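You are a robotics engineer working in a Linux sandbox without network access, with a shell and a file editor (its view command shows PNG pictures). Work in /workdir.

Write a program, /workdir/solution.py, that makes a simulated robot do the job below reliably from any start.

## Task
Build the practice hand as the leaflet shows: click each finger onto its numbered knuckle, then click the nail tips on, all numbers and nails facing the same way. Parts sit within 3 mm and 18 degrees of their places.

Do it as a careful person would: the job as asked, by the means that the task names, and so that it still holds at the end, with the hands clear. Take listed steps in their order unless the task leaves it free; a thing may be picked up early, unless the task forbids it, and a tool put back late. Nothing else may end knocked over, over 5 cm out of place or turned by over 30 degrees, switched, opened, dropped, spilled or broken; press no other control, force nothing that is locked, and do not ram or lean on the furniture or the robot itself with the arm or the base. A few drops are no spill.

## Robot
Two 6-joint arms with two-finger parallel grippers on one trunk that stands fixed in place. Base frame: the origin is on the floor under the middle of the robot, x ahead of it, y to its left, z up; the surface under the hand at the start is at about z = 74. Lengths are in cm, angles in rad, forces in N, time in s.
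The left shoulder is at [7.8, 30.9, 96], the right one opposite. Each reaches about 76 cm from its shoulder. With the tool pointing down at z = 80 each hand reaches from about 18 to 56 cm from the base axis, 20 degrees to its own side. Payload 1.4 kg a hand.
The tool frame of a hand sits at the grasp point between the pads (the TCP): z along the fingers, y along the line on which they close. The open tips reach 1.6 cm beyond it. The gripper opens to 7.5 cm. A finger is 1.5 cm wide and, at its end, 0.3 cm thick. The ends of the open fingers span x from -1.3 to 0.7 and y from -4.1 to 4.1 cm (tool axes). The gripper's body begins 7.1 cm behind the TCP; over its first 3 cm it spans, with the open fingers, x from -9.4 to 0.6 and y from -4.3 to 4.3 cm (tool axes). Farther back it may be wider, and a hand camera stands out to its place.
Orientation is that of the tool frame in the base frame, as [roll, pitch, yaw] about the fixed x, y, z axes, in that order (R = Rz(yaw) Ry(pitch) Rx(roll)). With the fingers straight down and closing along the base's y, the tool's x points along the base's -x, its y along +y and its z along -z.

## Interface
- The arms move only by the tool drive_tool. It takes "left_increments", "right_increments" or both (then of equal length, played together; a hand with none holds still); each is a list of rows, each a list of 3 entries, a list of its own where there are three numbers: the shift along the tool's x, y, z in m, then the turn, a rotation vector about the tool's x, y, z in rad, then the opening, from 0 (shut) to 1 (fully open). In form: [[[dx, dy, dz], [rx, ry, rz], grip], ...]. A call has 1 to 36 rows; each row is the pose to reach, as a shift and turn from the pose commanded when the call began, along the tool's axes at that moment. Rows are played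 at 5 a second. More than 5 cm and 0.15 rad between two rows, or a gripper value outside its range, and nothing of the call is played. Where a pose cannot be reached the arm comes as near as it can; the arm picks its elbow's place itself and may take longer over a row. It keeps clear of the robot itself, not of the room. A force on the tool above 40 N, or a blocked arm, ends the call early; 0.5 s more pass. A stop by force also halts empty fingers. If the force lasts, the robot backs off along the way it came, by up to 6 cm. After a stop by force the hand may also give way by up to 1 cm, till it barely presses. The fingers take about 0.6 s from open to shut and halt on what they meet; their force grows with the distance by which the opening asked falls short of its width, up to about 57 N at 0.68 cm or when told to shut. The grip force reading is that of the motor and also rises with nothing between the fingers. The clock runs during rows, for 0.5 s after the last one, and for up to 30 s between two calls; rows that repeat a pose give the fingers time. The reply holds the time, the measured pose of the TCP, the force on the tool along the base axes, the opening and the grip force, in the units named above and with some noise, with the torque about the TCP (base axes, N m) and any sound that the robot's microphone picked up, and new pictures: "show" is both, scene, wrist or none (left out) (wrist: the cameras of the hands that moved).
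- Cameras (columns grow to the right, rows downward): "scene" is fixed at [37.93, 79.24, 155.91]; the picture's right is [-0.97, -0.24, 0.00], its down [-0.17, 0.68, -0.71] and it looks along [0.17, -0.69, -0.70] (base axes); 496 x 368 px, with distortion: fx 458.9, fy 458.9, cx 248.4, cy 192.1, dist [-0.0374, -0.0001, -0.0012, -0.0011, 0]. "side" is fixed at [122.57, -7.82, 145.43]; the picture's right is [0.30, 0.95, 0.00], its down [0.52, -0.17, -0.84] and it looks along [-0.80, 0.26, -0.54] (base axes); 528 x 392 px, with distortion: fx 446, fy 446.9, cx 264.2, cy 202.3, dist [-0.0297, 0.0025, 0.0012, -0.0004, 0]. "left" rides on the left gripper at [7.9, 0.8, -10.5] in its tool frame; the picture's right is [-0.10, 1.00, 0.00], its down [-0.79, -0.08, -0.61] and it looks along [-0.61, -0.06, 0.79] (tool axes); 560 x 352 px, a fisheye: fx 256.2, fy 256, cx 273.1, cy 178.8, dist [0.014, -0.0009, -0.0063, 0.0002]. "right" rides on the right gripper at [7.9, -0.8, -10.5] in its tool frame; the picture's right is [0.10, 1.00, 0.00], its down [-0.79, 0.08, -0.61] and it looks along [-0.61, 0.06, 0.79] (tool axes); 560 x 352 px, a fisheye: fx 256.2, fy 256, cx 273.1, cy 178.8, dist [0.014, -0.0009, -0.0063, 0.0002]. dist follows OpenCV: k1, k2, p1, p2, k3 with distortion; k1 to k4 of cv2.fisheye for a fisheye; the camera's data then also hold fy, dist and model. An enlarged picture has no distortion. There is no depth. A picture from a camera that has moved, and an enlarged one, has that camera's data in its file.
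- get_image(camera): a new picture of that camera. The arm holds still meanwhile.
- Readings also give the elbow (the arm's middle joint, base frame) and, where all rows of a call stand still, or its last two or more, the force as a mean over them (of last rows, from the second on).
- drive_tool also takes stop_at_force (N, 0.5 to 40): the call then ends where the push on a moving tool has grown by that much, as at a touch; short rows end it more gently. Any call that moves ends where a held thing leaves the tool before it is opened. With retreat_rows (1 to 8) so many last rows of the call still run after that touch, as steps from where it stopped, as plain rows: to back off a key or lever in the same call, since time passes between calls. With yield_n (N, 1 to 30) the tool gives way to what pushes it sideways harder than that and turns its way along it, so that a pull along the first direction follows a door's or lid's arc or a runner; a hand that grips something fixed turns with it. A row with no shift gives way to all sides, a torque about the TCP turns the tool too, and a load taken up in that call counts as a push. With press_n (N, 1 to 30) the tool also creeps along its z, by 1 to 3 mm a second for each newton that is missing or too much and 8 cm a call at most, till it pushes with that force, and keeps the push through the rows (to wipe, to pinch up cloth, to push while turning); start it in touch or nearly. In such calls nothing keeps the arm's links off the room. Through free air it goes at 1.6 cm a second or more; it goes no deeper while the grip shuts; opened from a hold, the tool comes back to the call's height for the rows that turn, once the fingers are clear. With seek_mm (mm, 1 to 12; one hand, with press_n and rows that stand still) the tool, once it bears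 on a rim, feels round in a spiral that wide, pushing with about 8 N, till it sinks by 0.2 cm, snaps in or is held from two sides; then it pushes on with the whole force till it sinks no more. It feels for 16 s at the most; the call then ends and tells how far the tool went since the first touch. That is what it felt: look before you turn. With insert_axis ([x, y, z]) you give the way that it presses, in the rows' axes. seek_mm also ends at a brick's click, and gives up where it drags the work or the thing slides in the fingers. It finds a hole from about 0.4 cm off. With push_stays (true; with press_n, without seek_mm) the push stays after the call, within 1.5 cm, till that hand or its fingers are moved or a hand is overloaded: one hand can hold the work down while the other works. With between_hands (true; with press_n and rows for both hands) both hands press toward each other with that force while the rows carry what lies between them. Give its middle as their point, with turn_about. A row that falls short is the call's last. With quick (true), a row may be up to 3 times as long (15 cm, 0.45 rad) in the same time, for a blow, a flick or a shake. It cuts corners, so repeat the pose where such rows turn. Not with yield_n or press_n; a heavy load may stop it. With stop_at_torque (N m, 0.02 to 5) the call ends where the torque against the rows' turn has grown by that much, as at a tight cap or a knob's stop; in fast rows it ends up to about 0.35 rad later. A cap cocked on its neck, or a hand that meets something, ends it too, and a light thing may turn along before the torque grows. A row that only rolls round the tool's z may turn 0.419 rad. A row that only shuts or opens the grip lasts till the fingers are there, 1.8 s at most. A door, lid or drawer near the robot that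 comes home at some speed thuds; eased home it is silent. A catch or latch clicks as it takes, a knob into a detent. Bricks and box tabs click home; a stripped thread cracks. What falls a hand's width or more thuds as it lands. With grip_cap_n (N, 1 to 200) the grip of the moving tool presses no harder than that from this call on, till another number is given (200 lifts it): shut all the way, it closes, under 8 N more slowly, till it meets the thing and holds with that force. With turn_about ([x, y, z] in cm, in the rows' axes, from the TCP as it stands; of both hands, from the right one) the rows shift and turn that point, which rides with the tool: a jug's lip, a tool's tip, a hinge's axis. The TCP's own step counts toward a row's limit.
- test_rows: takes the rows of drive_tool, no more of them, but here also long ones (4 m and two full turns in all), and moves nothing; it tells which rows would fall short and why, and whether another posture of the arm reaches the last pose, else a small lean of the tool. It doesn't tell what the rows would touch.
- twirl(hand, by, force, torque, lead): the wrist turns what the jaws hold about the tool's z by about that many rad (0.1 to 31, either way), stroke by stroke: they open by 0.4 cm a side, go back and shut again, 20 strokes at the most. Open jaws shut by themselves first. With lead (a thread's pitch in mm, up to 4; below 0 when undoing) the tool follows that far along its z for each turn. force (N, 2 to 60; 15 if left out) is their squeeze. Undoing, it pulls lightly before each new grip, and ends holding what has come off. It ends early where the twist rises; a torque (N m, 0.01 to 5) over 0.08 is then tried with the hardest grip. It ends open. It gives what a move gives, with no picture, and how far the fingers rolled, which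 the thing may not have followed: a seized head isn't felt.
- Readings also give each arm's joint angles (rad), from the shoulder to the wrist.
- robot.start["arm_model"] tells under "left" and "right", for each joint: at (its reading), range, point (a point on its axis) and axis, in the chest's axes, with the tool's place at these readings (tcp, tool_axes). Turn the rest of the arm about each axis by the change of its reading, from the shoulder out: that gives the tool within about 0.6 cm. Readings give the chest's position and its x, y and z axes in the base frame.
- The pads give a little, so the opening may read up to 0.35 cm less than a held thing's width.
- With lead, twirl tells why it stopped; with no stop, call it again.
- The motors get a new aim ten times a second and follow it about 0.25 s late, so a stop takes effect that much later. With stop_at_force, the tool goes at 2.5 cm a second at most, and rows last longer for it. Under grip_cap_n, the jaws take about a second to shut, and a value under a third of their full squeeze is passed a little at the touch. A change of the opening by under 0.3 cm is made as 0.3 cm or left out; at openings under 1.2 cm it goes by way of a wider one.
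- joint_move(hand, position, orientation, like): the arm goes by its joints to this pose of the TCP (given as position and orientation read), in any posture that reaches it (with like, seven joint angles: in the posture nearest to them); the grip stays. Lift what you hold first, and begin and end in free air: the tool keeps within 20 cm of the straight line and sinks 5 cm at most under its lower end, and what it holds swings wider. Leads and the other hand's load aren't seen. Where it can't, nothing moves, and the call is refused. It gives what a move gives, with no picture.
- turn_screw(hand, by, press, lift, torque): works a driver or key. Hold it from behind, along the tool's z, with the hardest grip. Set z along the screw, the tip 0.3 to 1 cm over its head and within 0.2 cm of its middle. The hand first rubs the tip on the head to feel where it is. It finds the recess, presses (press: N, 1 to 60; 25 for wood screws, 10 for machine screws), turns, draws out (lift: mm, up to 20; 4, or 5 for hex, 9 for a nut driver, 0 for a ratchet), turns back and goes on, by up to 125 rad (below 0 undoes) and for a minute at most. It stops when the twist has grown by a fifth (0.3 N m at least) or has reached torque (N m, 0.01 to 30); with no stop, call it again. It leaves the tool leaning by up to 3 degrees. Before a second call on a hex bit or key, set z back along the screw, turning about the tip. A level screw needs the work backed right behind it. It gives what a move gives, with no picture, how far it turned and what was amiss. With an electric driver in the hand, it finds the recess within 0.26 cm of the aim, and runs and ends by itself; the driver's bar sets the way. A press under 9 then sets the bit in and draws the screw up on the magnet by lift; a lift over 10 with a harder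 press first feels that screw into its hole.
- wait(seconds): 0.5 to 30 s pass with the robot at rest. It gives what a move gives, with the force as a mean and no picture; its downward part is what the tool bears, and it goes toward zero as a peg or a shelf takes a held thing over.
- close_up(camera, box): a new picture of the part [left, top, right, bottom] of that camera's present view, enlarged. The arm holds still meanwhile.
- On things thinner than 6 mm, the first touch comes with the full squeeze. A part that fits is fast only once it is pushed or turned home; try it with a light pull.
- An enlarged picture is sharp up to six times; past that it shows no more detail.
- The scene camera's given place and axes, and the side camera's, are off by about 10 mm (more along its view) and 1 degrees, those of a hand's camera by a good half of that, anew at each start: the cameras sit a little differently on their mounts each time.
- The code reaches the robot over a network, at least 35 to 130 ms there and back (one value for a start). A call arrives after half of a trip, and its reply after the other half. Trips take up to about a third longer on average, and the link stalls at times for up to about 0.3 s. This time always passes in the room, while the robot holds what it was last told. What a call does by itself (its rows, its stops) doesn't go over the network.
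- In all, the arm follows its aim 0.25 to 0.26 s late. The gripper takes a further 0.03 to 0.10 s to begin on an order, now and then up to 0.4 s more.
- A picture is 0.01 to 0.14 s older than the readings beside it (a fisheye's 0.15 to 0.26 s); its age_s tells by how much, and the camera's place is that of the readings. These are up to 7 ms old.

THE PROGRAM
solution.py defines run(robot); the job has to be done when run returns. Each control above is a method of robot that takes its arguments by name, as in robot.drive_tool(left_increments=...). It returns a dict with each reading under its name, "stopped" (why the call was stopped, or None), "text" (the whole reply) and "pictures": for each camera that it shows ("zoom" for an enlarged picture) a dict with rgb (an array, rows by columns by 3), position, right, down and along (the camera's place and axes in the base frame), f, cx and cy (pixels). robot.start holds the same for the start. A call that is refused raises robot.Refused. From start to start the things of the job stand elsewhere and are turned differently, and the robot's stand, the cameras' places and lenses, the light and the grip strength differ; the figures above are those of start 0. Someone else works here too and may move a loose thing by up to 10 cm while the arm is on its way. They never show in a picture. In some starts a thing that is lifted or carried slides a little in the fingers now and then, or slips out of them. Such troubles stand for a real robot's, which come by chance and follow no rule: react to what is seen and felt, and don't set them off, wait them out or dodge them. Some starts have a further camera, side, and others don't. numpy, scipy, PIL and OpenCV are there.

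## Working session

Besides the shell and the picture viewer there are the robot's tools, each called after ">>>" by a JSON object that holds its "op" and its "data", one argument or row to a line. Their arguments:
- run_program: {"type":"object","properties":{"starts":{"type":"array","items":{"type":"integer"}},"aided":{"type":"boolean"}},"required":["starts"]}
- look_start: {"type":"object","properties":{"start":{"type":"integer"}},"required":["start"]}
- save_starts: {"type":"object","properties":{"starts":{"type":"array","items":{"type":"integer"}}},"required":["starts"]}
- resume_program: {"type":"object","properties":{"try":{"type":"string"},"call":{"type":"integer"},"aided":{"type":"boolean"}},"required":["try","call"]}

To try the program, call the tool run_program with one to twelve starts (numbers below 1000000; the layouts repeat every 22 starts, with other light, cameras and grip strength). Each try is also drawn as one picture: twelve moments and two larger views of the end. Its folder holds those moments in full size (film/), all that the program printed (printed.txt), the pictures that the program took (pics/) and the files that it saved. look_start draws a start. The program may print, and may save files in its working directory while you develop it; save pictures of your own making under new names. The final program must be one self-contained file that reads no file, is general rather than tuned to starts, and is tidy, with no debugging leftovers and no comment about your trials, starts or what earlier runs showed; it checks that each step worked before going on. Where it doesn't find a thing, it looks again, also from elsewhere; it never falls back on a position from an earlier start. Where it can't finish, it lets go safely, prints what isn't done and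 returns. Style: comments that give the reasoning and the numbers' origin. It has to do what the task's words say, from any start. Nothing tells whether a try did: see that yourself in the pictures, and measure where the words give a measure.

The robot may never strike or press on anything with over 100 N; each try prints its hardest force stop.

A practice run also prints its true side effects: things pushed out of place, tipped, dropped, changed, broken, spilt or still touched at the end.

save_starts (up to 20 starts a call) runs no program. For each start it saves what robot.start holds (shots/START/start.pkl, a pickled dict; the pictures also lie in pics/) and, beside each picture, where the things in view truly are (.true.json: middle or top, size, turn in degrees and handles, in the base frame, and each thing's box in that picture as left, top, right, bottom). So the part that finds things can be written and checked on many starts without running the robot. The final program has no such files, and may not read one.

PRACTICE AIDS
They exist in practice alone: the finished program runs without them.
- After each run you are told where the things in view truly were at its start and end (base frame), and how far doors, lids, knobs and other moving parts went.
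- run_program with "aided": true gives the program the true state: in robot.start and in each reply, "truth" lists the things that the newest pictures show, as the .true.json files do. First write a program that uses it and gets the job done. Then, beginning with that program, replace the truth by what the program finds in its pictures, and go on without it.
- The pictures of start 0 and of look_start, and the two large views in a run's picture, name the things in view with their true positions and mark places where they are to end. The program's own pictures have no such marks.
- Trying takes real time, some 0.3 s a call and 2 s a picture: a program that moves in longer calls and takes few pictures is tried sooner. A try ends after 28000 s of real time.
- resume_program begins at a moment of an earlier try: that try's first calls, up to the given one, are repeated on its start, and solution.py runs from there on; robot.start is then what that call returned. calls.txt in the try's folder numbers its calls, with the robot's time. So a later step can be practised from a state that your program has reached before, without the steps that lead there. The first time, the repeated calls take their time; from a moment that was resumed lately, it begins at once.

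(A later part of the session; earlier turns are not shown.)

```bash
cd /workdir && ls && wc -l src/*.py && diff -r src src_035 && echo same
```

```text
dev
mk.sh
mont.py
overview.txt
pics
runs
shots
solution.py
src
src_022
src_026
src_027
src_028
src_029
src_035
start0
   355 src/a_core.py
   260 src/b_arm.py
   442 src/c_job.py
    16 src/e10.py
    13 src/e11.py
    14 src/e12.py
    15 src/e13.py
    77 src/e3.py
    32 src/e4.py
    27 src/e5.py
    16 src/e6.py
     8 src/e7.py
    10 src/e8.py
    11 src/e9.py
    60 src/ej.py
   311 src/old_a_core.py
   136 src/old_b_arm.py
    24 src/old_x_dbg.py
   105 src/x_dbg.py
  1932 total
same
```

```bash
cd /workdir && cat src/a_core.py
```

```text
"""Builds the practice hand: five fingers onto their knuckles, then five nail tips onto the fingers.

A peg takes its part from about 3 mm off, but the arms' readings are off by millimetres and degrees. So outlines of
the kit's shapes are fitted to wrist pictures, and a Kalman filter turns each fit into corrections both of where the
things stand and of the arm's joint angles. The last pictures before a part goes down show it and its peg together.

Lengths are in cm, forces in N and angles in rad, except azimuths and tilts (degrees). A pose is a 4 x 4 matrix.
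"""
import re
from functools import partial

import cv2
import numpy as np
from scipy.optimize import linear_sum_assignment
from scipy.spatial.transform import Rotation

# ---------------------------------------------------------------- poses

UP = np.array([0, 0, 1.])


def turn(v):
    return cv2.Rodrigues(np.asarray(v, float))[0]


def pose(p=(0, 0, 0), R=np.eye(3)):
    T = np.eye(4)
    T[:3, :3], T[:3, 3] = R, p
    return T


def inverse(T):
    return pose(-T[:3, :3].T @ T[:3, 3], T[:3, :3].T)


def apply(T, P):
    return np.asarray(P, float) @ T[:3, :3].T + T[:3, 3]


def unit(v):
    return v / (np.linalg.norm(v, axis=-1, keepdims=True) + 1e-12)


def nudge(T, d):
    """T shifted by d[:3] and turned by d[3:], in its own axes."""
    return T @ pose(d[:3], turn(d[3:]))


def offset(A, B):
    """The nudge that takes pose A to pose B."""
    D = inverse(A) @ B
    return np.r_[D[:3, 3], Rotation.from_matrix(D[:3, :3]).as_rotvec()]


def leaning(azimuth, tilt):
    """Tool axes with the jaws leaning from straight down toward an azimuth, and closing level."""
    return turn(np.radians(azimuth) * UP) @ turn([0, -np.radians(tilt), 0]) @ np.diag([-1., 1, -1])


# ---------------------------------------------------------------- shapes

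class Solid:
    """A stack of convex rings. It knows which of its edges an eye sees, and what it hides from that eye.

    Rings in `creases` are sharp and show as lines, rings in `skip` never show, and the upright edges of a `boxy`
    solid show too. A solid that isn't `traced` is too rough for matching and only hides others.
    """

    def __init__(self, rings, creases=(), skip=(), boxy=False, traced=True):
        rings = np.asarray(rings, float)
        self.traced, self.boxy = traced, boxy
        mid = rings.mean(1, keepdims=True)
        cap = np.ones_like(rings[:1])
        V = self.corners = np.concatenate([mid[:1] * cap, rings, mid[-1:] * cap])
        W = np.roll(V, -1, 1)
        N = unit(np.cross(W[1:] - V[:-1], V[1:] - W[:-1]))
        self.normals = N * np.sign(N[0, 0] @ (mid[0, 0] - mid[-1, 0]))
        self.levels = (self.normals * (V[1:] + V[:-1] + W[1:] + W[:-1]) / 4).sum(-1)
        self.crease = np.isin(np.arange(len(rings)), creases)
        self.used = ~np.isin(np.arange(len(rings)), skip)
        # Each slice between two rings is convex. It is taken a little small, so as not to hide its own edges.
        up = self.normals[-1, 0]
        h = mid[:, 0] @ up
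        self.wall_normals = np.concatenate([self.normals[1:-1], np.tile([up, -up], (len(h) - 1, 1, 1))], 1)
        self.wall_levels = np.c_[self.levels[1:-1] - 0.015, h[1:] + 1e-3, 1e-3 - h[:-1]]
        self.wall_levels[-1, -2] -= 0.015
        self.wall_levels[0, -1] -= 0.015
        self.centre = mid.mean((0, 1))
        self.radius = np.linalg.norm(rings - self.centre, axis=-1).max()

    def edges(self, eye):
        """Both ends of the outlines and creases that face the eye."""
        front = self.normals @ eye > self.levels
        V, W = self.corners, np.roll(self.corners, -1, 1)
        a, b = front[1:-1], np.roll(front[1:-1], 1, 1)
        along = (a != b) | (a & b & self.boxy)
        around = ((front[1:] != front[:-1]) | (front[1:] & self.crease[:, None])) & self.used[:, None]
        return np.r_[V[1:-2][along], V[1:-1][around]], np.r_[V[2:-1][along], W[1:-1][around]]

    def hides(self, eye, P, grow=0.):
        """Which lines of sight to the points P pass through the solid, grown by that much."""
        d, w = P - eye, self.centre - eye
        a, r = unit(d) @ w, self.radius + grow
        near = np.nonzero((w @ w - a * a < r * r) & (a - r < np.linalg.norm(d, axis=1)))[0]
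        hidden = np.zeros(len(P), bool)
        if len(near):
            rate = np.einsum('bpk,nk->nbp', self.wall_normals, d[near])
            t = (self.wall_levels + grow - self.wall_normals @ eye) / np.where(rate == 0, 1e-12, rate)
            hidden[near] = (np.where(rate < 0, t, 0).max(2) < np.where(rate >= 0, t, 1).min(2)).any(1)
        return hidden


# The sizes of the kit and of the jaws are measured in enlarged wrist pictures. Each thing has its origin in the middle
# of its foot, z up, and its numbers or nails toward -x. Lists run from the thumb to the little finger.
KNUCKLES = np.array([[0, -6.4, 9.4], [0, -3.225, 13.9], [0, -1.075, 14.3], [0, 1.075, 14.0], [0, 3.225, 13.2]])
KNUCKLE_RADII = [1.09, 0.985, 0.985, 0.985, 0.935]
LENGTHS = [3.6, 5.0, 6.0, 5.5, 4.0]
FINGER_RADII = [(1.02, 0.99, 1.05)] + 3 * [(0.92, 0.892, 0.922)] + [(0.855, 0.834, 0.86)]  # foot, waist, bulge
BLOCK_TOP = 1.4
# Both blocks have the same five pegs; they are listed in the order in which the kit is packed.
FINGER_PEGS = np.array([(x, y, BLOCK_TOP) for x, y in [(-2.8, 0), (-2.8, -7), (2.8, 3.5), (-2.8, 7), (2.8, -3.5)]])
NAIL_PEGS = FINGER_PEGS[[4, 3, 1, 0, 2]]
ROUND = np.c_[np.cos(np.arange(32) * np.pi / 16), np.sin(np.arange(32) * np.pi / 16)]


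def lathe(profile, at=(0, 0, 0), **options):
    """A round solid from pairs of radius and height."""
    return Solid([np.c_[r * ROUND, np.full(32, z)] + at for r, z in profile], **options)


def peg(at, radius, height, chamfer):
    return lathe([(radius, 0), (radius, height - chamfer), (radius - chamfer, height)], at, creases=[1])


def finger(i, at=(0, 0, 0)):
    L, (foot, waist, bulge) = LENGTHS[i], FINGER_RADII[i]
    body = lathe([(foot, 0), (waist, 0.39 * L), (bulge, 0.567 * L), (0.81, L)], at, creases=[3], skip=[1, 2])
    return [body, peg(at + L * UP, 0.36, 0.8, 0.11)]


def nail(at=(0, 0, 0)):
    """A round cap and its curved plate, which is given by heights and half widths."""
    cap = lathe([(0.82, 0), (0.816, 1.45), (0.74, 1.91), (0.53, 2.33)], at, creases=[3], skip=[1, 2])
    t = np.linspace(-1, 1, 9)
    plate = Solid([np.c_[0.66 * (t * w) ** 2 - 0.885, t * w, np.full(9, z)] + at for z, w in
                   [(0.8, 0.28), (1.0, 0.645), (1.63, 0.742), (2.5, 0.716), (3.17, 0.59), (3.69, 0.27)]])
    return [cap, plate]


def stand():
    """The disc, the knuckles with their pegs and, roughly, the palm and the ball of the thumb."""
    solids = [lathe([(5.96, 0), (5.96, 1.46), (5.7, 1.6)])]
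    for at, r, root in zip(KNUCKLES, KNUCKLE_RADII, [8.2] + 4 * [12.9]):
        solids.append(lathe([(r, root - at[2]), (r, -0.1), (r - 0.1, 0)], at, creases=[1], skip=[0]))
        solids.append(peg(at, 0.425, 1.2, 0.13))
    oval = np.sign(ROUND) * abs(ROUND) ** 0.6
    palm = [(1.8, 2.6, 1.4), (1.6, 2.4, 4.5), (1.7, 3.7, 7), (1.5, 4.3, 10.5), (1.2, 4.2, 12.9)]
    solids.append(Solid([np.c_[oval * (a, b), np.full(32, z)] for a, b, z in palm], traced=False))
    ball = [(1.3, -2, 4.8), (1.2, -4.5, 7), (1, -6, 8.5)]
    solids.append(Solid([np.c_[ROUND * (r, 1.3 * r) + (0, y), np.full(32, z)] for r, y, z in ball], traced=False))
    return solids


def block(*peg_size):
    square = np.array([(-1, -1), (1, -1), (1, 1), (-1, 1)])
    slab = Solid([np.c_[square * (4.8 - bevel, 9.2 - bevel), np.full(4, z)]
                  for bevel, z in [(0, 0), (0, BLOCK_TOP - 0.15), (0.15, BLOCK_TOP)]], creases=[1], skip=[0])
    return [slab] + [peg(at, *peg_size) for at in FINGER_PEGS]


def jaws(opening):
    """Both jaws in the tool's axes. A ring is z, the x of its back, and the inner and outer face beyond the opening."""
    rings = [(-3.6, -5.14, 0.24, 1.79), (-1.15, -2.93, 0.1, 0.77), (0.2, -1.7, 0.01, 0.53),
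             (1.5, -0.45, 0.01, 0.31), (1.6, -0.35, 0.01, 0.26)]
    y = opening / 2
    return [Solid([[(back, s * (y + inner), z), (0.7, s * (y + inner), z), (0.7, s * (y + outer), z),
                    (back, s * (y + 0.6 * outer + 0.06), z)] for z, back, inner, outer in rings], boxy=True, skip=[0])
            for s in (-1, 1)]


# ---------------------------------------------------------------- matching shapes to pictures

class Picture:
    """A wrist picture, whole (fisheye) or enlarged. Below, T is a shape's pose in the camera's axes, and screens are
    what may hide the shape, each as (solids, their pose, margin)."""
    FAINT = 1.2  # a step in tone about twice the grain's; an edge of this strength counts half

    def __init__(self, shot):
        self.shot, self.f = shot, shot['f']
        self.fisheye = shot.get('model') == 'fisheye'
        self.centre = np.array([shot['cx'], shot['cy']])
        self.size = np.array(shot['rgb'].shape[1::-1])
        axes = Rotation.from_matrix(np.c_[shot['right'], shot['down'], shot['along']]).as_matrix()
        self.place = pose(shot['position'], axes)
        self.slop = 1 if self.fisheye else 1.7  # pixels by which a true edge may lie off the model's
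        self.tones = self.tone(cv2.GaussianBlur(shot['rgb'].astype(np.float32), (0, 0), 0.7 if self.fisheye else 1.1))

    @staticmethod
    def tone(rgb):
        """Brightness, redness and yellowness. The root makes the grain alike in dark and bright places."""
        r, g, b = np.moveaxis(2 * np.sqrt(rgb + 8), -1, 0)
        return np.stack([(r + g + b) / 3, 1.5 * (r - g), (r + g) / 2 - b], -1)

    def tones_at(self, u):
        return cv2.remap(self.tones, u.astype(np.float32), None, cv2.INTER_LINEAR, borderMode=cv2.BORDER_REPLICATE)

    def pixels(self, X):
        if self.fisheye:
            r = np.hypot(X[..., 0], X[..., 1]) + 1e-9
            t = np.arctan2(r, X[..., 2])
            gain = t * np.polyval([*self.shot['dist'][::-1], 1], t * t) / r
        else:
            gain = 1 / np.maximum(X[..., 2], 1e-3)
        return X[..., :2] * gain[..., None] * (self.f, self.shot.get('fy', self.f)) + self.centre

    def holds(self, u, margin):
        """Which pixels are in the picture. The fisheye is black beyond some 60 degrees (1.04 rad) from its axis."""
        inside = ((u > margin) & (u < self.size - 1 - margin)).all(-1)
        return inside & (np.linalg.norm(u - self.centre, axis=-1) < 1.04 * self.f) if self.fisheye else inside

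    def outline(self, solids, T, screens=(), gap=5, margin=3):
        """Points on the visible edges, `gap` pixels apart, each with its edge's direction (in the shape's axes)."""
        eye, found = inverse(T)[:3, 3], []
        for solid in solids:
            if solid.traced:
                a, b = solid.edges(eye)
                ray = (a + b) / 2 - eye
                length = self.f * np.linalg.norm(np.cross(b - a, ray), axis=1) / (ray * ray).sum(1)
                run = np.cumsum(length)
                at = np.arange(gap / 2, length.sum(), gap)
                k = np.searchsorted(run, at - 1e-6)
                found.append(np.c_[b[k] - ((run[k] - at) / length[k])[:, None] * (b - a)[k], unit((b - a)[k])])
        S = np.concatenate(found)
        X = apply(T, S[:, :3])
        S = S[(X[:, 2] > 2) & self.holds(self.pixels(X), margin)]
        for group, place, grow in [(solids, T, 0), *screens]:
            for solid in group:
                S = S[~solid.hides(inverse(place)[:3, 3], apply(inverse(place) @ T, S[:, :3]), grow)]
        return S

    def trace(self, S, T):
        """An outline's pixels and their normals."""
        u = self.pixels(apply(T, S[:, :3]))
        return u, unit(self.pixels(apply(T, S[:, :3] + 0.01 * S[:, 3:])) - u)[:, ::-1] * (1, -1)

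    def nearest_edge(self, u, n, spread):
        """How far along each normal the likeliest edge lies, and a score from 0 to 1 for its strength and nearness."""
        reach = int(np.ceil(2.5 * spread)) + 1
        steps = np.arange(-reach - 1, reach + 2)
        across, along = u[:, None] + steps[:, None] * n[:, None], n[:, None, ::-1] * (1, -1)
        line = np.mean([self.tones_at(across + side * along) for side in (-1.5, 0, 1.5)], 0)
        g = np.linalg.norm(line[:, 2:] - line[:, :-2], axis=2)
        before, mid, after = g[:, :-2], g[:, 1:-1], g[:, 2:]
        peak = (mid >= before) & (mid > after)
        off = steps[2:-2] + peak * 0.5 * (before - after) / np.minimum(before - 2 * mid + after, -1e-6)
        score = peak * mid ** 2 / (mid ** 2 + self.FAINT ** 2) * np.exp(-0.5 * (off / spread) ** 2)
        chosen = np.arange(len(u)), score.argmax(1)
        return off[chosen], score[chosen]

    def agreement(self, solids, T, screens):
        """The mean score of a shape's outline: 0.5 to 0.9 where the shape is, 0.1 to 0.35 on other things."""
        S = self.outline(solids, T, screens, gap=3)
        return self.nearest_edge(*self.trace(S, T), self.slop)[1].mean() if len(S) > 8 else 0.

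    def edge_maps(self, blur):
        """Blurred edge strength for 12 directions, less its local mean, so that clutter doesn't attract a shape."""
        gx, gy = cv2.Sobel(self.tones, -1, 1, 0) / 4, cv2.Sobel(self.tones, -1, 0, 1) / 4
        a, b, c = (gx * gx).sum(2), (gy * gy).sum(2), (gx * gy).sum(2)
        strength, angle = (a + b) / (a + b + self.FAINT ** 2), np.arctan2(2 * c, a - b)
        maps = []
        for k in range(12):
            m = (strength * np.maximum(np.cos(angle - k * np.pi / 6), 0) ** 3).astype(np.float32)
            m = cv2.GaussianBlur(cv2.dilate(m, np.ones((2 * blur + 1,) * 2)), (0, 0), blur)
            maps.append(m - 0.7 * cv2.blur(m, (12 * blur + 1,) * 2))
        return np.array(maps)

    def search(self, solids, T, about, reach, screens=(), rolls=(0,), scales=(1,), blur=2):
        """A rough pose: the best shift of the outline within `reach` pixels, for each of the rolls about the line of
        sight to the shape's point `about` and each of the scales of its distance."""
        pivot = apply(T, about)
        S = self.outline(solids, T, screens, gap=7, margin=-reach / 2)
        pad = 2 * reach + 120
        maps = np.pad(self.edge_maps(blur), ((0, 0), (pad, pad), (pad, pad)))
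        winner = -np.inf, T, np.zeros(2)
        for roll in rolls:
            for scale in scales:
                trial = pose(pivot * (scale - 1), turn(unit(pivot) * roll)) @ T
                u, n = self.trace(S, trial)
                bins = np.round(np.arctan2(n[:, 1], n[:, 0]) * 12 / np.pi).astype(int) % 12
                votes = np.zeros((2 * reach // blur + 1,) * 2)
                for (x, y), k in zip(np.round(u).astype(int) + pad, bins):
                    if reach <= x < maps.shape[2] - reach and reach <= y < maps.shape[1] - reach:
                        votes += maps[k, y - reach:y + reach + 1:blur, x - reach:x + reach + 1:blur]
                if votes.max() > winner[0]:
                    row, column = np.unravel_index(votes.argmax(), votes.shape)
                    winner = votes.max(), trial, np.array([column, row]) * blur - reach
        _, T, shift = winner
        # A shift of the whole outline is a turn of the camera.
        goal = self.pixels(pivot) + shift
        for _ in range(4):
            X = apply(T, about)
            u = self.pixels(X)
            slope = np.array([self.pixels(turn(1e-4 * a) @ X) - u for a in np.eye(3)]).T / 1e-4
            T = pose(R=turn(np.linalg.pinv(slope, 1e-3) @ (goal - u))) @ T
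        return T

    def fit(self, solids, T, expected, doubt, screens=(), spreads=(5, 4, 3, 2.5, 2, 1.5, 1.2, 1, 1)):
        """Draws the outline from T onto ever nearer edges, weighed against the expected pose and its covariance
        (`doubt`). Gives the pose, its covariance and the agreement."""
        prior = np.linalg.inv(doubt)
        for k, spread in enumerate(np.maximum(spreads, self.slop)):
            if k % 3 == 0:
                S = self.outline(solids, T, screens)
                if len(S) < 12:
                    return expected, doubt, 0.
            u, n = self.trace(S, T)
            miss, score = self.nearest_edge(u, n, spread)
            J = np.array([((self.pixels(apply(nudge(T, d), S[:, :3])) - u) * n).sum(1) for d in 1e-4 * np.eye(6)])
            J = J.T / 1e-4
            weighted = J.T * score / (1.5 * spread) ** 2  # neighbours err alike, so each counts less than in full
            info = prior + weighted @ J
            T = nudge(T, np.linalg.solve(info, weighted @ miss - prior @ offset(expected, T)))
        return T, np.linalg.inv(info), score.mean()

    def spots(self, camera, level, disc):
        """Up to three likely places (x, y, yaw) of the stand's disc or of a block, from a plan view at that height of
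        all that the arms reach. The disc is darker than the board and the wood is redder, on every side."""
        step = 0.4
        x, y = np.meshgrid(np.arange(20, 78, step), np.arange(-60, 85, step))
        u = self.pixels(apply(inverse(camera), np.dstack([x, y, np.full_like(x, level)])))
        plan = cv2.remap(self.shot['rgb'], u.astype(np.float32), None, cv2.INTER_LINEAR)
        red, _, blue = cv2.split(cv2.GaussianBlur(np.log(plan + np.float32(15)), (0, 0), 1))
        if disc:
            tone, yaws = -np.maximum(red, blue), [0.]
            sides = [(6 * ROUND[k:k + 8], ROUND[k:k + 8]) for k in (4, 12, 20)]  # the hand hides the far quarter
        else:
            tone, yaws = red - blue, np.radians(np.arange(-88, 90, 4))
            along = np.linspace(-0.85, 0.85, 16)[:, None]
            sides = [((n + along * n[::-1]) * (4.8, 9.2), n) for n in np.array([(1, 0), (-1, 0), (0, 1), (0, -1)])]
        contrast = []
        for yaw in yaws:
            steps = []
            for rim, normal in sides:
                kernel = np.zeros((61, 61), np.float32)
                for sign in (1, -1):
                    cells = np.round((rim - sign * 0.9 * normal) @ turn(yaw * UP)[:2, :2].T / step).astype(int) + 30
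                    np.add.at(kernel, (cells[:, 1], cells[:, 0]), sign / len(rim))
                steps.append(cv2.filter2D(tone, -1, kernel))
            contrast.append(np.min(steps, 0))
        merit, found = np.max(contrast, 0) * self.holds(u, 15) * (x < 66), []
        while len(found) < 3 and merit.max() > 0.1:
            k = np.unravel_index(merit.argmax(), merit.shape)
            found.append((x[k], y[k], yaws[np.argmax([c[k] for c in contrast])]))
            merit[np.hypot(x - x[k], y - y[k]) < 9] = 0
        return found
```

```bash
cd /workdir && cat src/b_arm.py
```

```text
# ---------------------------------------------------------------- the arms

# A joint acts as a spring with dry friction. These values are measured from the readings' answer to small steps of the
# aim and, for the last two, from wrist pictures. They run: swing, shoulder, elbow, wrist pitch, yaw and roll.
STIFFNESS = np.array([80, 80, 80, 10, 10, 10.])  # N m per rad
FRICTION = np.array([6, 16, 11, 12, 6, 7]) / 1000  # by how much the aim has to lead before a joint moves
BACKLASH = 0.0029  # the swing joint's play to each side, which its reading doesn't show
FLEX = 0.05  # the share of a joint's lag behind its aim by which its link bends too
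STAND, FINGER_BLOCK, NAIL_BLOCK = range(3)  # the bodies on the board


class Links:
    """Forward and inverse kinematics of one arm, from the robot's own arm model."""
    TURNING = [0, 1, 3, 4, 5, 6]  # of the seven readings, the third belongs to no joint

    def __init__(self, model, chest):
        self.home, self.limits = (np.array(model[k])[self.TURNING] for k in ('at', 'range'))
        self.limits[2, 0] = 0.4  # with the elbow any straighter, small steps of the tool take large ones of the joints
        self.points = np.array(model['point'])[self.TURNING] + chest
        self.axes = unit(np.array(model['axis'])[self.TURNING])
        self.tool = pose(np.add(model['tcp'], chest), Rotation.from_matrix(np.array(model['tool_axes']).T).as_matrix())

    def forward(self, q, slopes=False):
        T, points, axes = np.eye(4), [], []
        for point, axis, angle in zip(self.points, self.axes, q - self.home):
            points.append(apply(T, point))
            axes.append(T[:3, :3] @ axis)
            R = turn(axis * angle)
            T = T @ pose(point - R @ point, R)
        T = T @ self.tool
        return (T, np.c_[np.cross(axes, T[:3, 3] - np.array(points)), axes].T) if slopes else T

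    def solve(self, goal, q):
        """Joint angles for a pose by damped least squares, and what is missed (a radian counts as 20 cm)."""
        weight = np.repeat([1, 20], 3)
        for _ in range(60):
            T, J = self.forward(q, True)
            miss = weight * (offset(T, goal).reshape(2, 3) @ T[:3, :3].T).ravel()
            J = J * weight[:, None]
            J = J * ~np.where(J.T @ miss < 0, q <= self.limits[:, 0], q >= self.limits[:, 1])
            step = np.linalg.solve(J.T @ J + (0.5 + 10 * np.linalg.norm(miss)) * np.eye(6), J.T @ miss)
            q = np.clip(q + step / max(1, abs(step).max() / 0.4), *self.limits.T)
            if abs(step).max() < 1e-5:
                break
        return q, np.linalg.norm(miss)


class Belief:
    """Kalman estimate of the board's height, of x, y and yaw of each body, and of six joint errors for each arm.

    A `view` is a function from such a state to a body's pose in a camera's axes.
    """

    def __init__(self):
        # The board, 0.8 thick, lies on a top at about 74. The joint errors add up to the 2 to 6 degrees of the tool.
        self.x = np.r_[74.8, np.zeros(21)]
        self.P = np.diag(np.r_[0.7, np.ones(9), np.tile([.02, .015, .02, .03, .04, .04], 2)] ** 2)

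    def place(self, body, x=None):
        x = self.x if x is None else x
        a, b, yaw = x[1 + 3 * body:4 + 3 * body]
        return pose((a, b, x[0]), turn(yaw * UP))

    def guess(self, body, spot):
        """Forgets where a body was and supposes it near that spot."""
        slots = np.arange(3) + 1 + 3 * body
        self.x[slots], self.P[slots], self.P[:, slots] = spot, 0, 0
        self.unsettle(body, 2, 0.1)

    def unsettle(self, body, shift, yaw):
        """Allows for a body having moved by about that much."""
        slots = np.arange(3) + 1 + 3 * body
        self.P[slots, slots] += np.square([shift, shift, yaw])

    def expect(self, view):
        """The expected pose, its slopes and its covariance."""
        T = view(self.x)
        H = np.array([offset(T, view(self.x + d)) for d in 1e-5 * np.eye(len(self.x))]).T / 1e-5
        return T, H, H @ self.P @ H.T

    def learn(self, view, seen, doubt):
        """Takes over a fitted pose and its covariance, in which the expectation is already weighed."""
        _, H, S = self.expect(view)
        gain = self.P @ H.T @ np.linalg.inv(S)
        self.P = self.P - gain @ (S - doubt) @ gain.T
        for _ in range(3):
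            self.x = self.x + gain @ offset(view(self.x), seen)


class Arm:
    """One arm, steered joint by joint, since friction and sag belong to the joints. `q` is where the joints are read,
    and `aim` where they are told to be. Goals are true poses in the base frame; a `point` is in the tool's axes."""

    def __init__(self, robot, side, belief):
        self.robot, self.side, self.belief = robot, side, belief
        self.links = Links(robot.start['arm_model'][side], robot.start['chest position'])
        self.slots = np.arange(6) + (10 if side == 'left' else 16)
        self.q = self.aim = self.links.home
        self.grip, self.slack, self.sounds = 1., 0., ''
        self.sag = np.zeros(6)  # how far the joints come to rest short of their aims; learnt by `move`
        self.kicks = np.outer([-1, 1], [0.005, 0.018, 0.012])  # what starts the big joints each way; learnt by `trim`
        self.note(robot.start)
        self.whole = Picture(robot.start['pictures'][side])
        self.mount = self.calibrate()
        self.anchor()

    def calibrate(self):
        """The camera's pose in the tool's axes. It sits some 6 mm off its given place, which the open jaws show."""
        told, shape = inverse(self.whole.place) @ self.read, jaws(7.5)
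        tips = np.array([0, 0, 1.])
        found = self.whole.search(shape, told, tips, 24, scales=np.arange(0.88, 1.13, 0.03), blur=1)
        found = pose(apply(found, tips) - told[:3, :3] @ tips, told[:3, :3])
        doubt = np.diag([1, 1, 1, 1e-4, 1e-4, 1e-4])
        return inverse(self.whole.fit(shape, found, found, doubt, spreads=(3, 2, 2, 1.5, 1.5, 1, 1, 1))[0])

    def note(self, reply):
        """Takes in a reply. The joint angles come from the tool's pose, which is given more finely."""
        self.reply, self.opening = reply, reply[self.side + '_gripper_width']
        self.sounds += ' '.join(re.findall('heard:.*', reply['text']))
        self.read = pose(reply[self.side + '_position'],
                         Rotation.from_euler('xyz', reply[self.side + '_orientation']).as_matrix())
        q = self.links.solve(self.read, self.q)[0]
        self.slack = np.clip(self.slack - (q[0] - self.q[0]), -BACKLASH, BACKLASH)
        # The joint errors change with the posture, by up to 0.3 degrees over a long move.
        self.belief.P[self.slots, self.slots] += min(0.005, 0.012 * abs(q - self.q).max()) ** 2
        self.q = q

    def error(self, x=None):
        """What the joints' true angles have beyond their readings."""
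        return (self.belief.x if x is None else x)[self.slots] + np.r_[self.slack, FLEX * (self.q - self.aim)[1:]]

    def tool(self, x=None):
        return self.links.forward(self.q + self.error(x))

    def levers(self, q, point):
        """How a point shifts with each joint (cm per rad)."""
        T, J = self.links.forward(q, True)
        return J[:3] + np.cross(J[3:].T, T[:3, :3] @ point).T

    def reaches(self, goal):
        q, miss = self.links.solve(goal, self.links.home)
        return miss < 0.05 and abs(q[:, None] - self.links.limits).min() > 0.04

    def picture(self, centre=None):
        """The wrist camera's view or, with a centre (camera axes), the 20 degrees around it at three times the size."""
        if centre is None:
            shot = self.robot.get_image(camera=self.side)['pictures'][self.side]
        else:
            u = np.clip(self.whole.pixels(centre), 95, self.whole.size - 95)
            shot = self.robot.close_up(camera=self.side, box=np.r_[u - 95, u + 95].tolist())['pictures']['zoom']
        self.belief.P[self.slots, self.slots] += 0.0015 ** 2  # keeps the newest picture the weightiest
        return Picture(shot)

    def anchor(self):
        """Rows count from the commanded pose, which is unknown at first and after a stop. This makes it known."""
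        self.aim = self.q
        self.note(self.robot.joint_move(
            hand=self.side, position=self.read[:3, 3].tolist(), like=self.reply[self.side + '_joint angles'],
            orientation=Rotation.from_matrix(self.read[:3, :3]).as_euler('xyz').tolist()))

    def steer(self, aims, **options):
        """Plays joint aims as rows, within the limits of 5 cm, 0.15 rad and 36 rows. Tells if nothing stopped it."""
        steps = [self.aim]
        for aim in aims:
            d = offset(self.links.forward(steps[-1]), self.links.forward(aim))
            count = int(max(np.linalg.norm(d[:3]) / 4, np.linalg.norm(d[3:]) / 0.12)) + 1
            steps += list(np.linspace(steps[-1], aim, count + 1)[1:])
        for k in range(1, len(steps), 36):
            stretch, origin = steps[k:k + 36], self.links.forward(self.aim)
            rows = [[(d[:3] / 100).tolist(), d[3:].tolist(), self.grip]
                    for d in (offset(origin, self.links.forward(aim)) for aim in stretch)]
            self.note(self.robot.drive_tool(**{self.side + '_increments': rows}, **options))
            self.aim = stretch[-1]
            if self.reply['stopped']:
                self.anchor()
                return False
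        return True

    def ease(self, q):
        """The aim that leaves the joints at q in the middle of their friction, so that the tool pushes on nothing."""
        return q + self.sag + np.r_[self.kicks.mean(0), 0, 0, 0]

    def move(self, *goals, stride=2.5):
        """Goes along straight lines, each joint's aim leading by its friction. It ends some 3 mm from the goal."""
        error = self.error()
        T, q, lead, aims = self.tool(), self.q, 0, []
        for goal in goals:
            d = offset(T, goal)
            count = int(max(np.linalg.norm(d[:3]) / stride, np.linalg.norm(d[3:]) / 0.08)) + 1
            for k in range(1, count + 1):
                change = self.links.solve(nudge(T, d * k / count), q + error)[0] - error - q
                lead = lead + (np.sign(change) * FRICTION - lead) * np.minimum(1, abs(change) / 0.004)
                q = q + change
                aims.append(self.ease(q) + lead)
            T = goal
        # A stretched arm takes longer to settle.
        if not self.steer(aims + [aims[-1]] + [self.ease(q)] * (2 if q[2] > 0.9 else 5)):
            return False
        # A miss of up to 0.003 rad is chance; beyond that it is mostly weight that the motors don't make up for.
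        miss = np.clip(q - self.q, -0.02, 0.02)
        self.sag = np.clip(self.sag + 0.7 * (miss - np.clip(miss, -0.003, 0.003)), -0.04, 0.04)
        return True

    def trim(self, point, target, within, above=0.):
        """Brings a point to a target, `within` so much sideways, in height and in reach. Only the three big joints
        move, each kicked just past its friction and eased again. With `above` the point ends that much higher, on the
        arc along which `lower` will take it to the target."""
        for _ in range(8):
            J = self.levers(self.q + self.error(), point)[:, :3]
            change = np.linalg.solve(J, target - apply(self.tool(), point))
            change[1] += above / J[2, 1]
            off = abs(change) * (np.hypot(*J[:2, 0]), abs(J[2, 1]), np.hypot(*J[:2, 2])) / within
            if off.max() < 1:
                return True
            busy, way = np.nonzero(off > 0.7)[0], np.sign(change)
            side = (way[busy] > 0).astype(int)
            goal = self.q.copy()
            goal[busy] += change[busy]
            aims = np.tile(self.ease(goal), (3, 1))
            # The kick lasts a single row, in which a joint makes about half its way; so the way counts twice.
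            aims[0, busy] = (goal + self.sag)[busy] + self.kicks[side, busy] + np.clip(change, -0.008, 0.008)[busy]
            if 0 in busy:  # the swing joint would overshoot, and gets a ramp instead
                aims[:, 0] = np.linspace(self.aim[0], goal[0] + self.sag[0] + self.kicks[side[0], 0], 4)[1:]
            if not self.steer(aims):
                break
            short = np.clip(0.7 * (goal - self.q)[busy], -0.004, 0.004)
            limits = np.sort(way[busy, None] * FRICTION[busy, None] * [0.25, 2]).T
            self.kicks[side, busy] = np.clip(self.kicks[side, busy] + short, *limits)
        return False

    def lower(self, point, by):
        """Lowers a point by the shoulder alone; friction holds the other joints, so it doesn't stray."""
        goal = self.q - np.eye(6)[1] * by / self.levers(self.q, point)[2, 1]
        push = self.ease(goal) + np.sign(goal - self.q) * FRICTION
        self.steer([*np.linspace(self.ease(self.q), push, 5)[1:], push])

    def press(self, point, level, forces):
        """Winds the joints up so that a point, held at that level, pushes with each of these forces in turn. An aim
        that merely lay deeper would push askew, because the wrist is eight times softer than the arm."""
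        error, T = self.error(), self.tool()
        q = self.links.solve(pose((level - apply(T, point)[2]) * UP) @ T, self.q + error)[0]
        give = self.levers(q, point) / 100 / STIFFNESS
        self.steer([self.ease(q - error) + force @ give for force in forces])

    def relax(self):
        self.steer([self.ease(self.q)] * 2)

    def open_to(self, width):
        """Opens the jaws, with time for their lag and travel (up to 1.1 s)."""
        self.grip = width / 7.5
        self.steer([self.aim] * 6)

    def shut(self):
        """Meets a part slowly, as the jaws do under 8 N, and only then squeezes in full. A hard first touch jolts the
        part's block, and the light neighbours could hop off their short pegs."""
        self.grip = 0.
        self.steer([self.aim] * 6, grip_cap_n=6)
        self.steer([self.aim] * 2, grip_cap_n=200)
```

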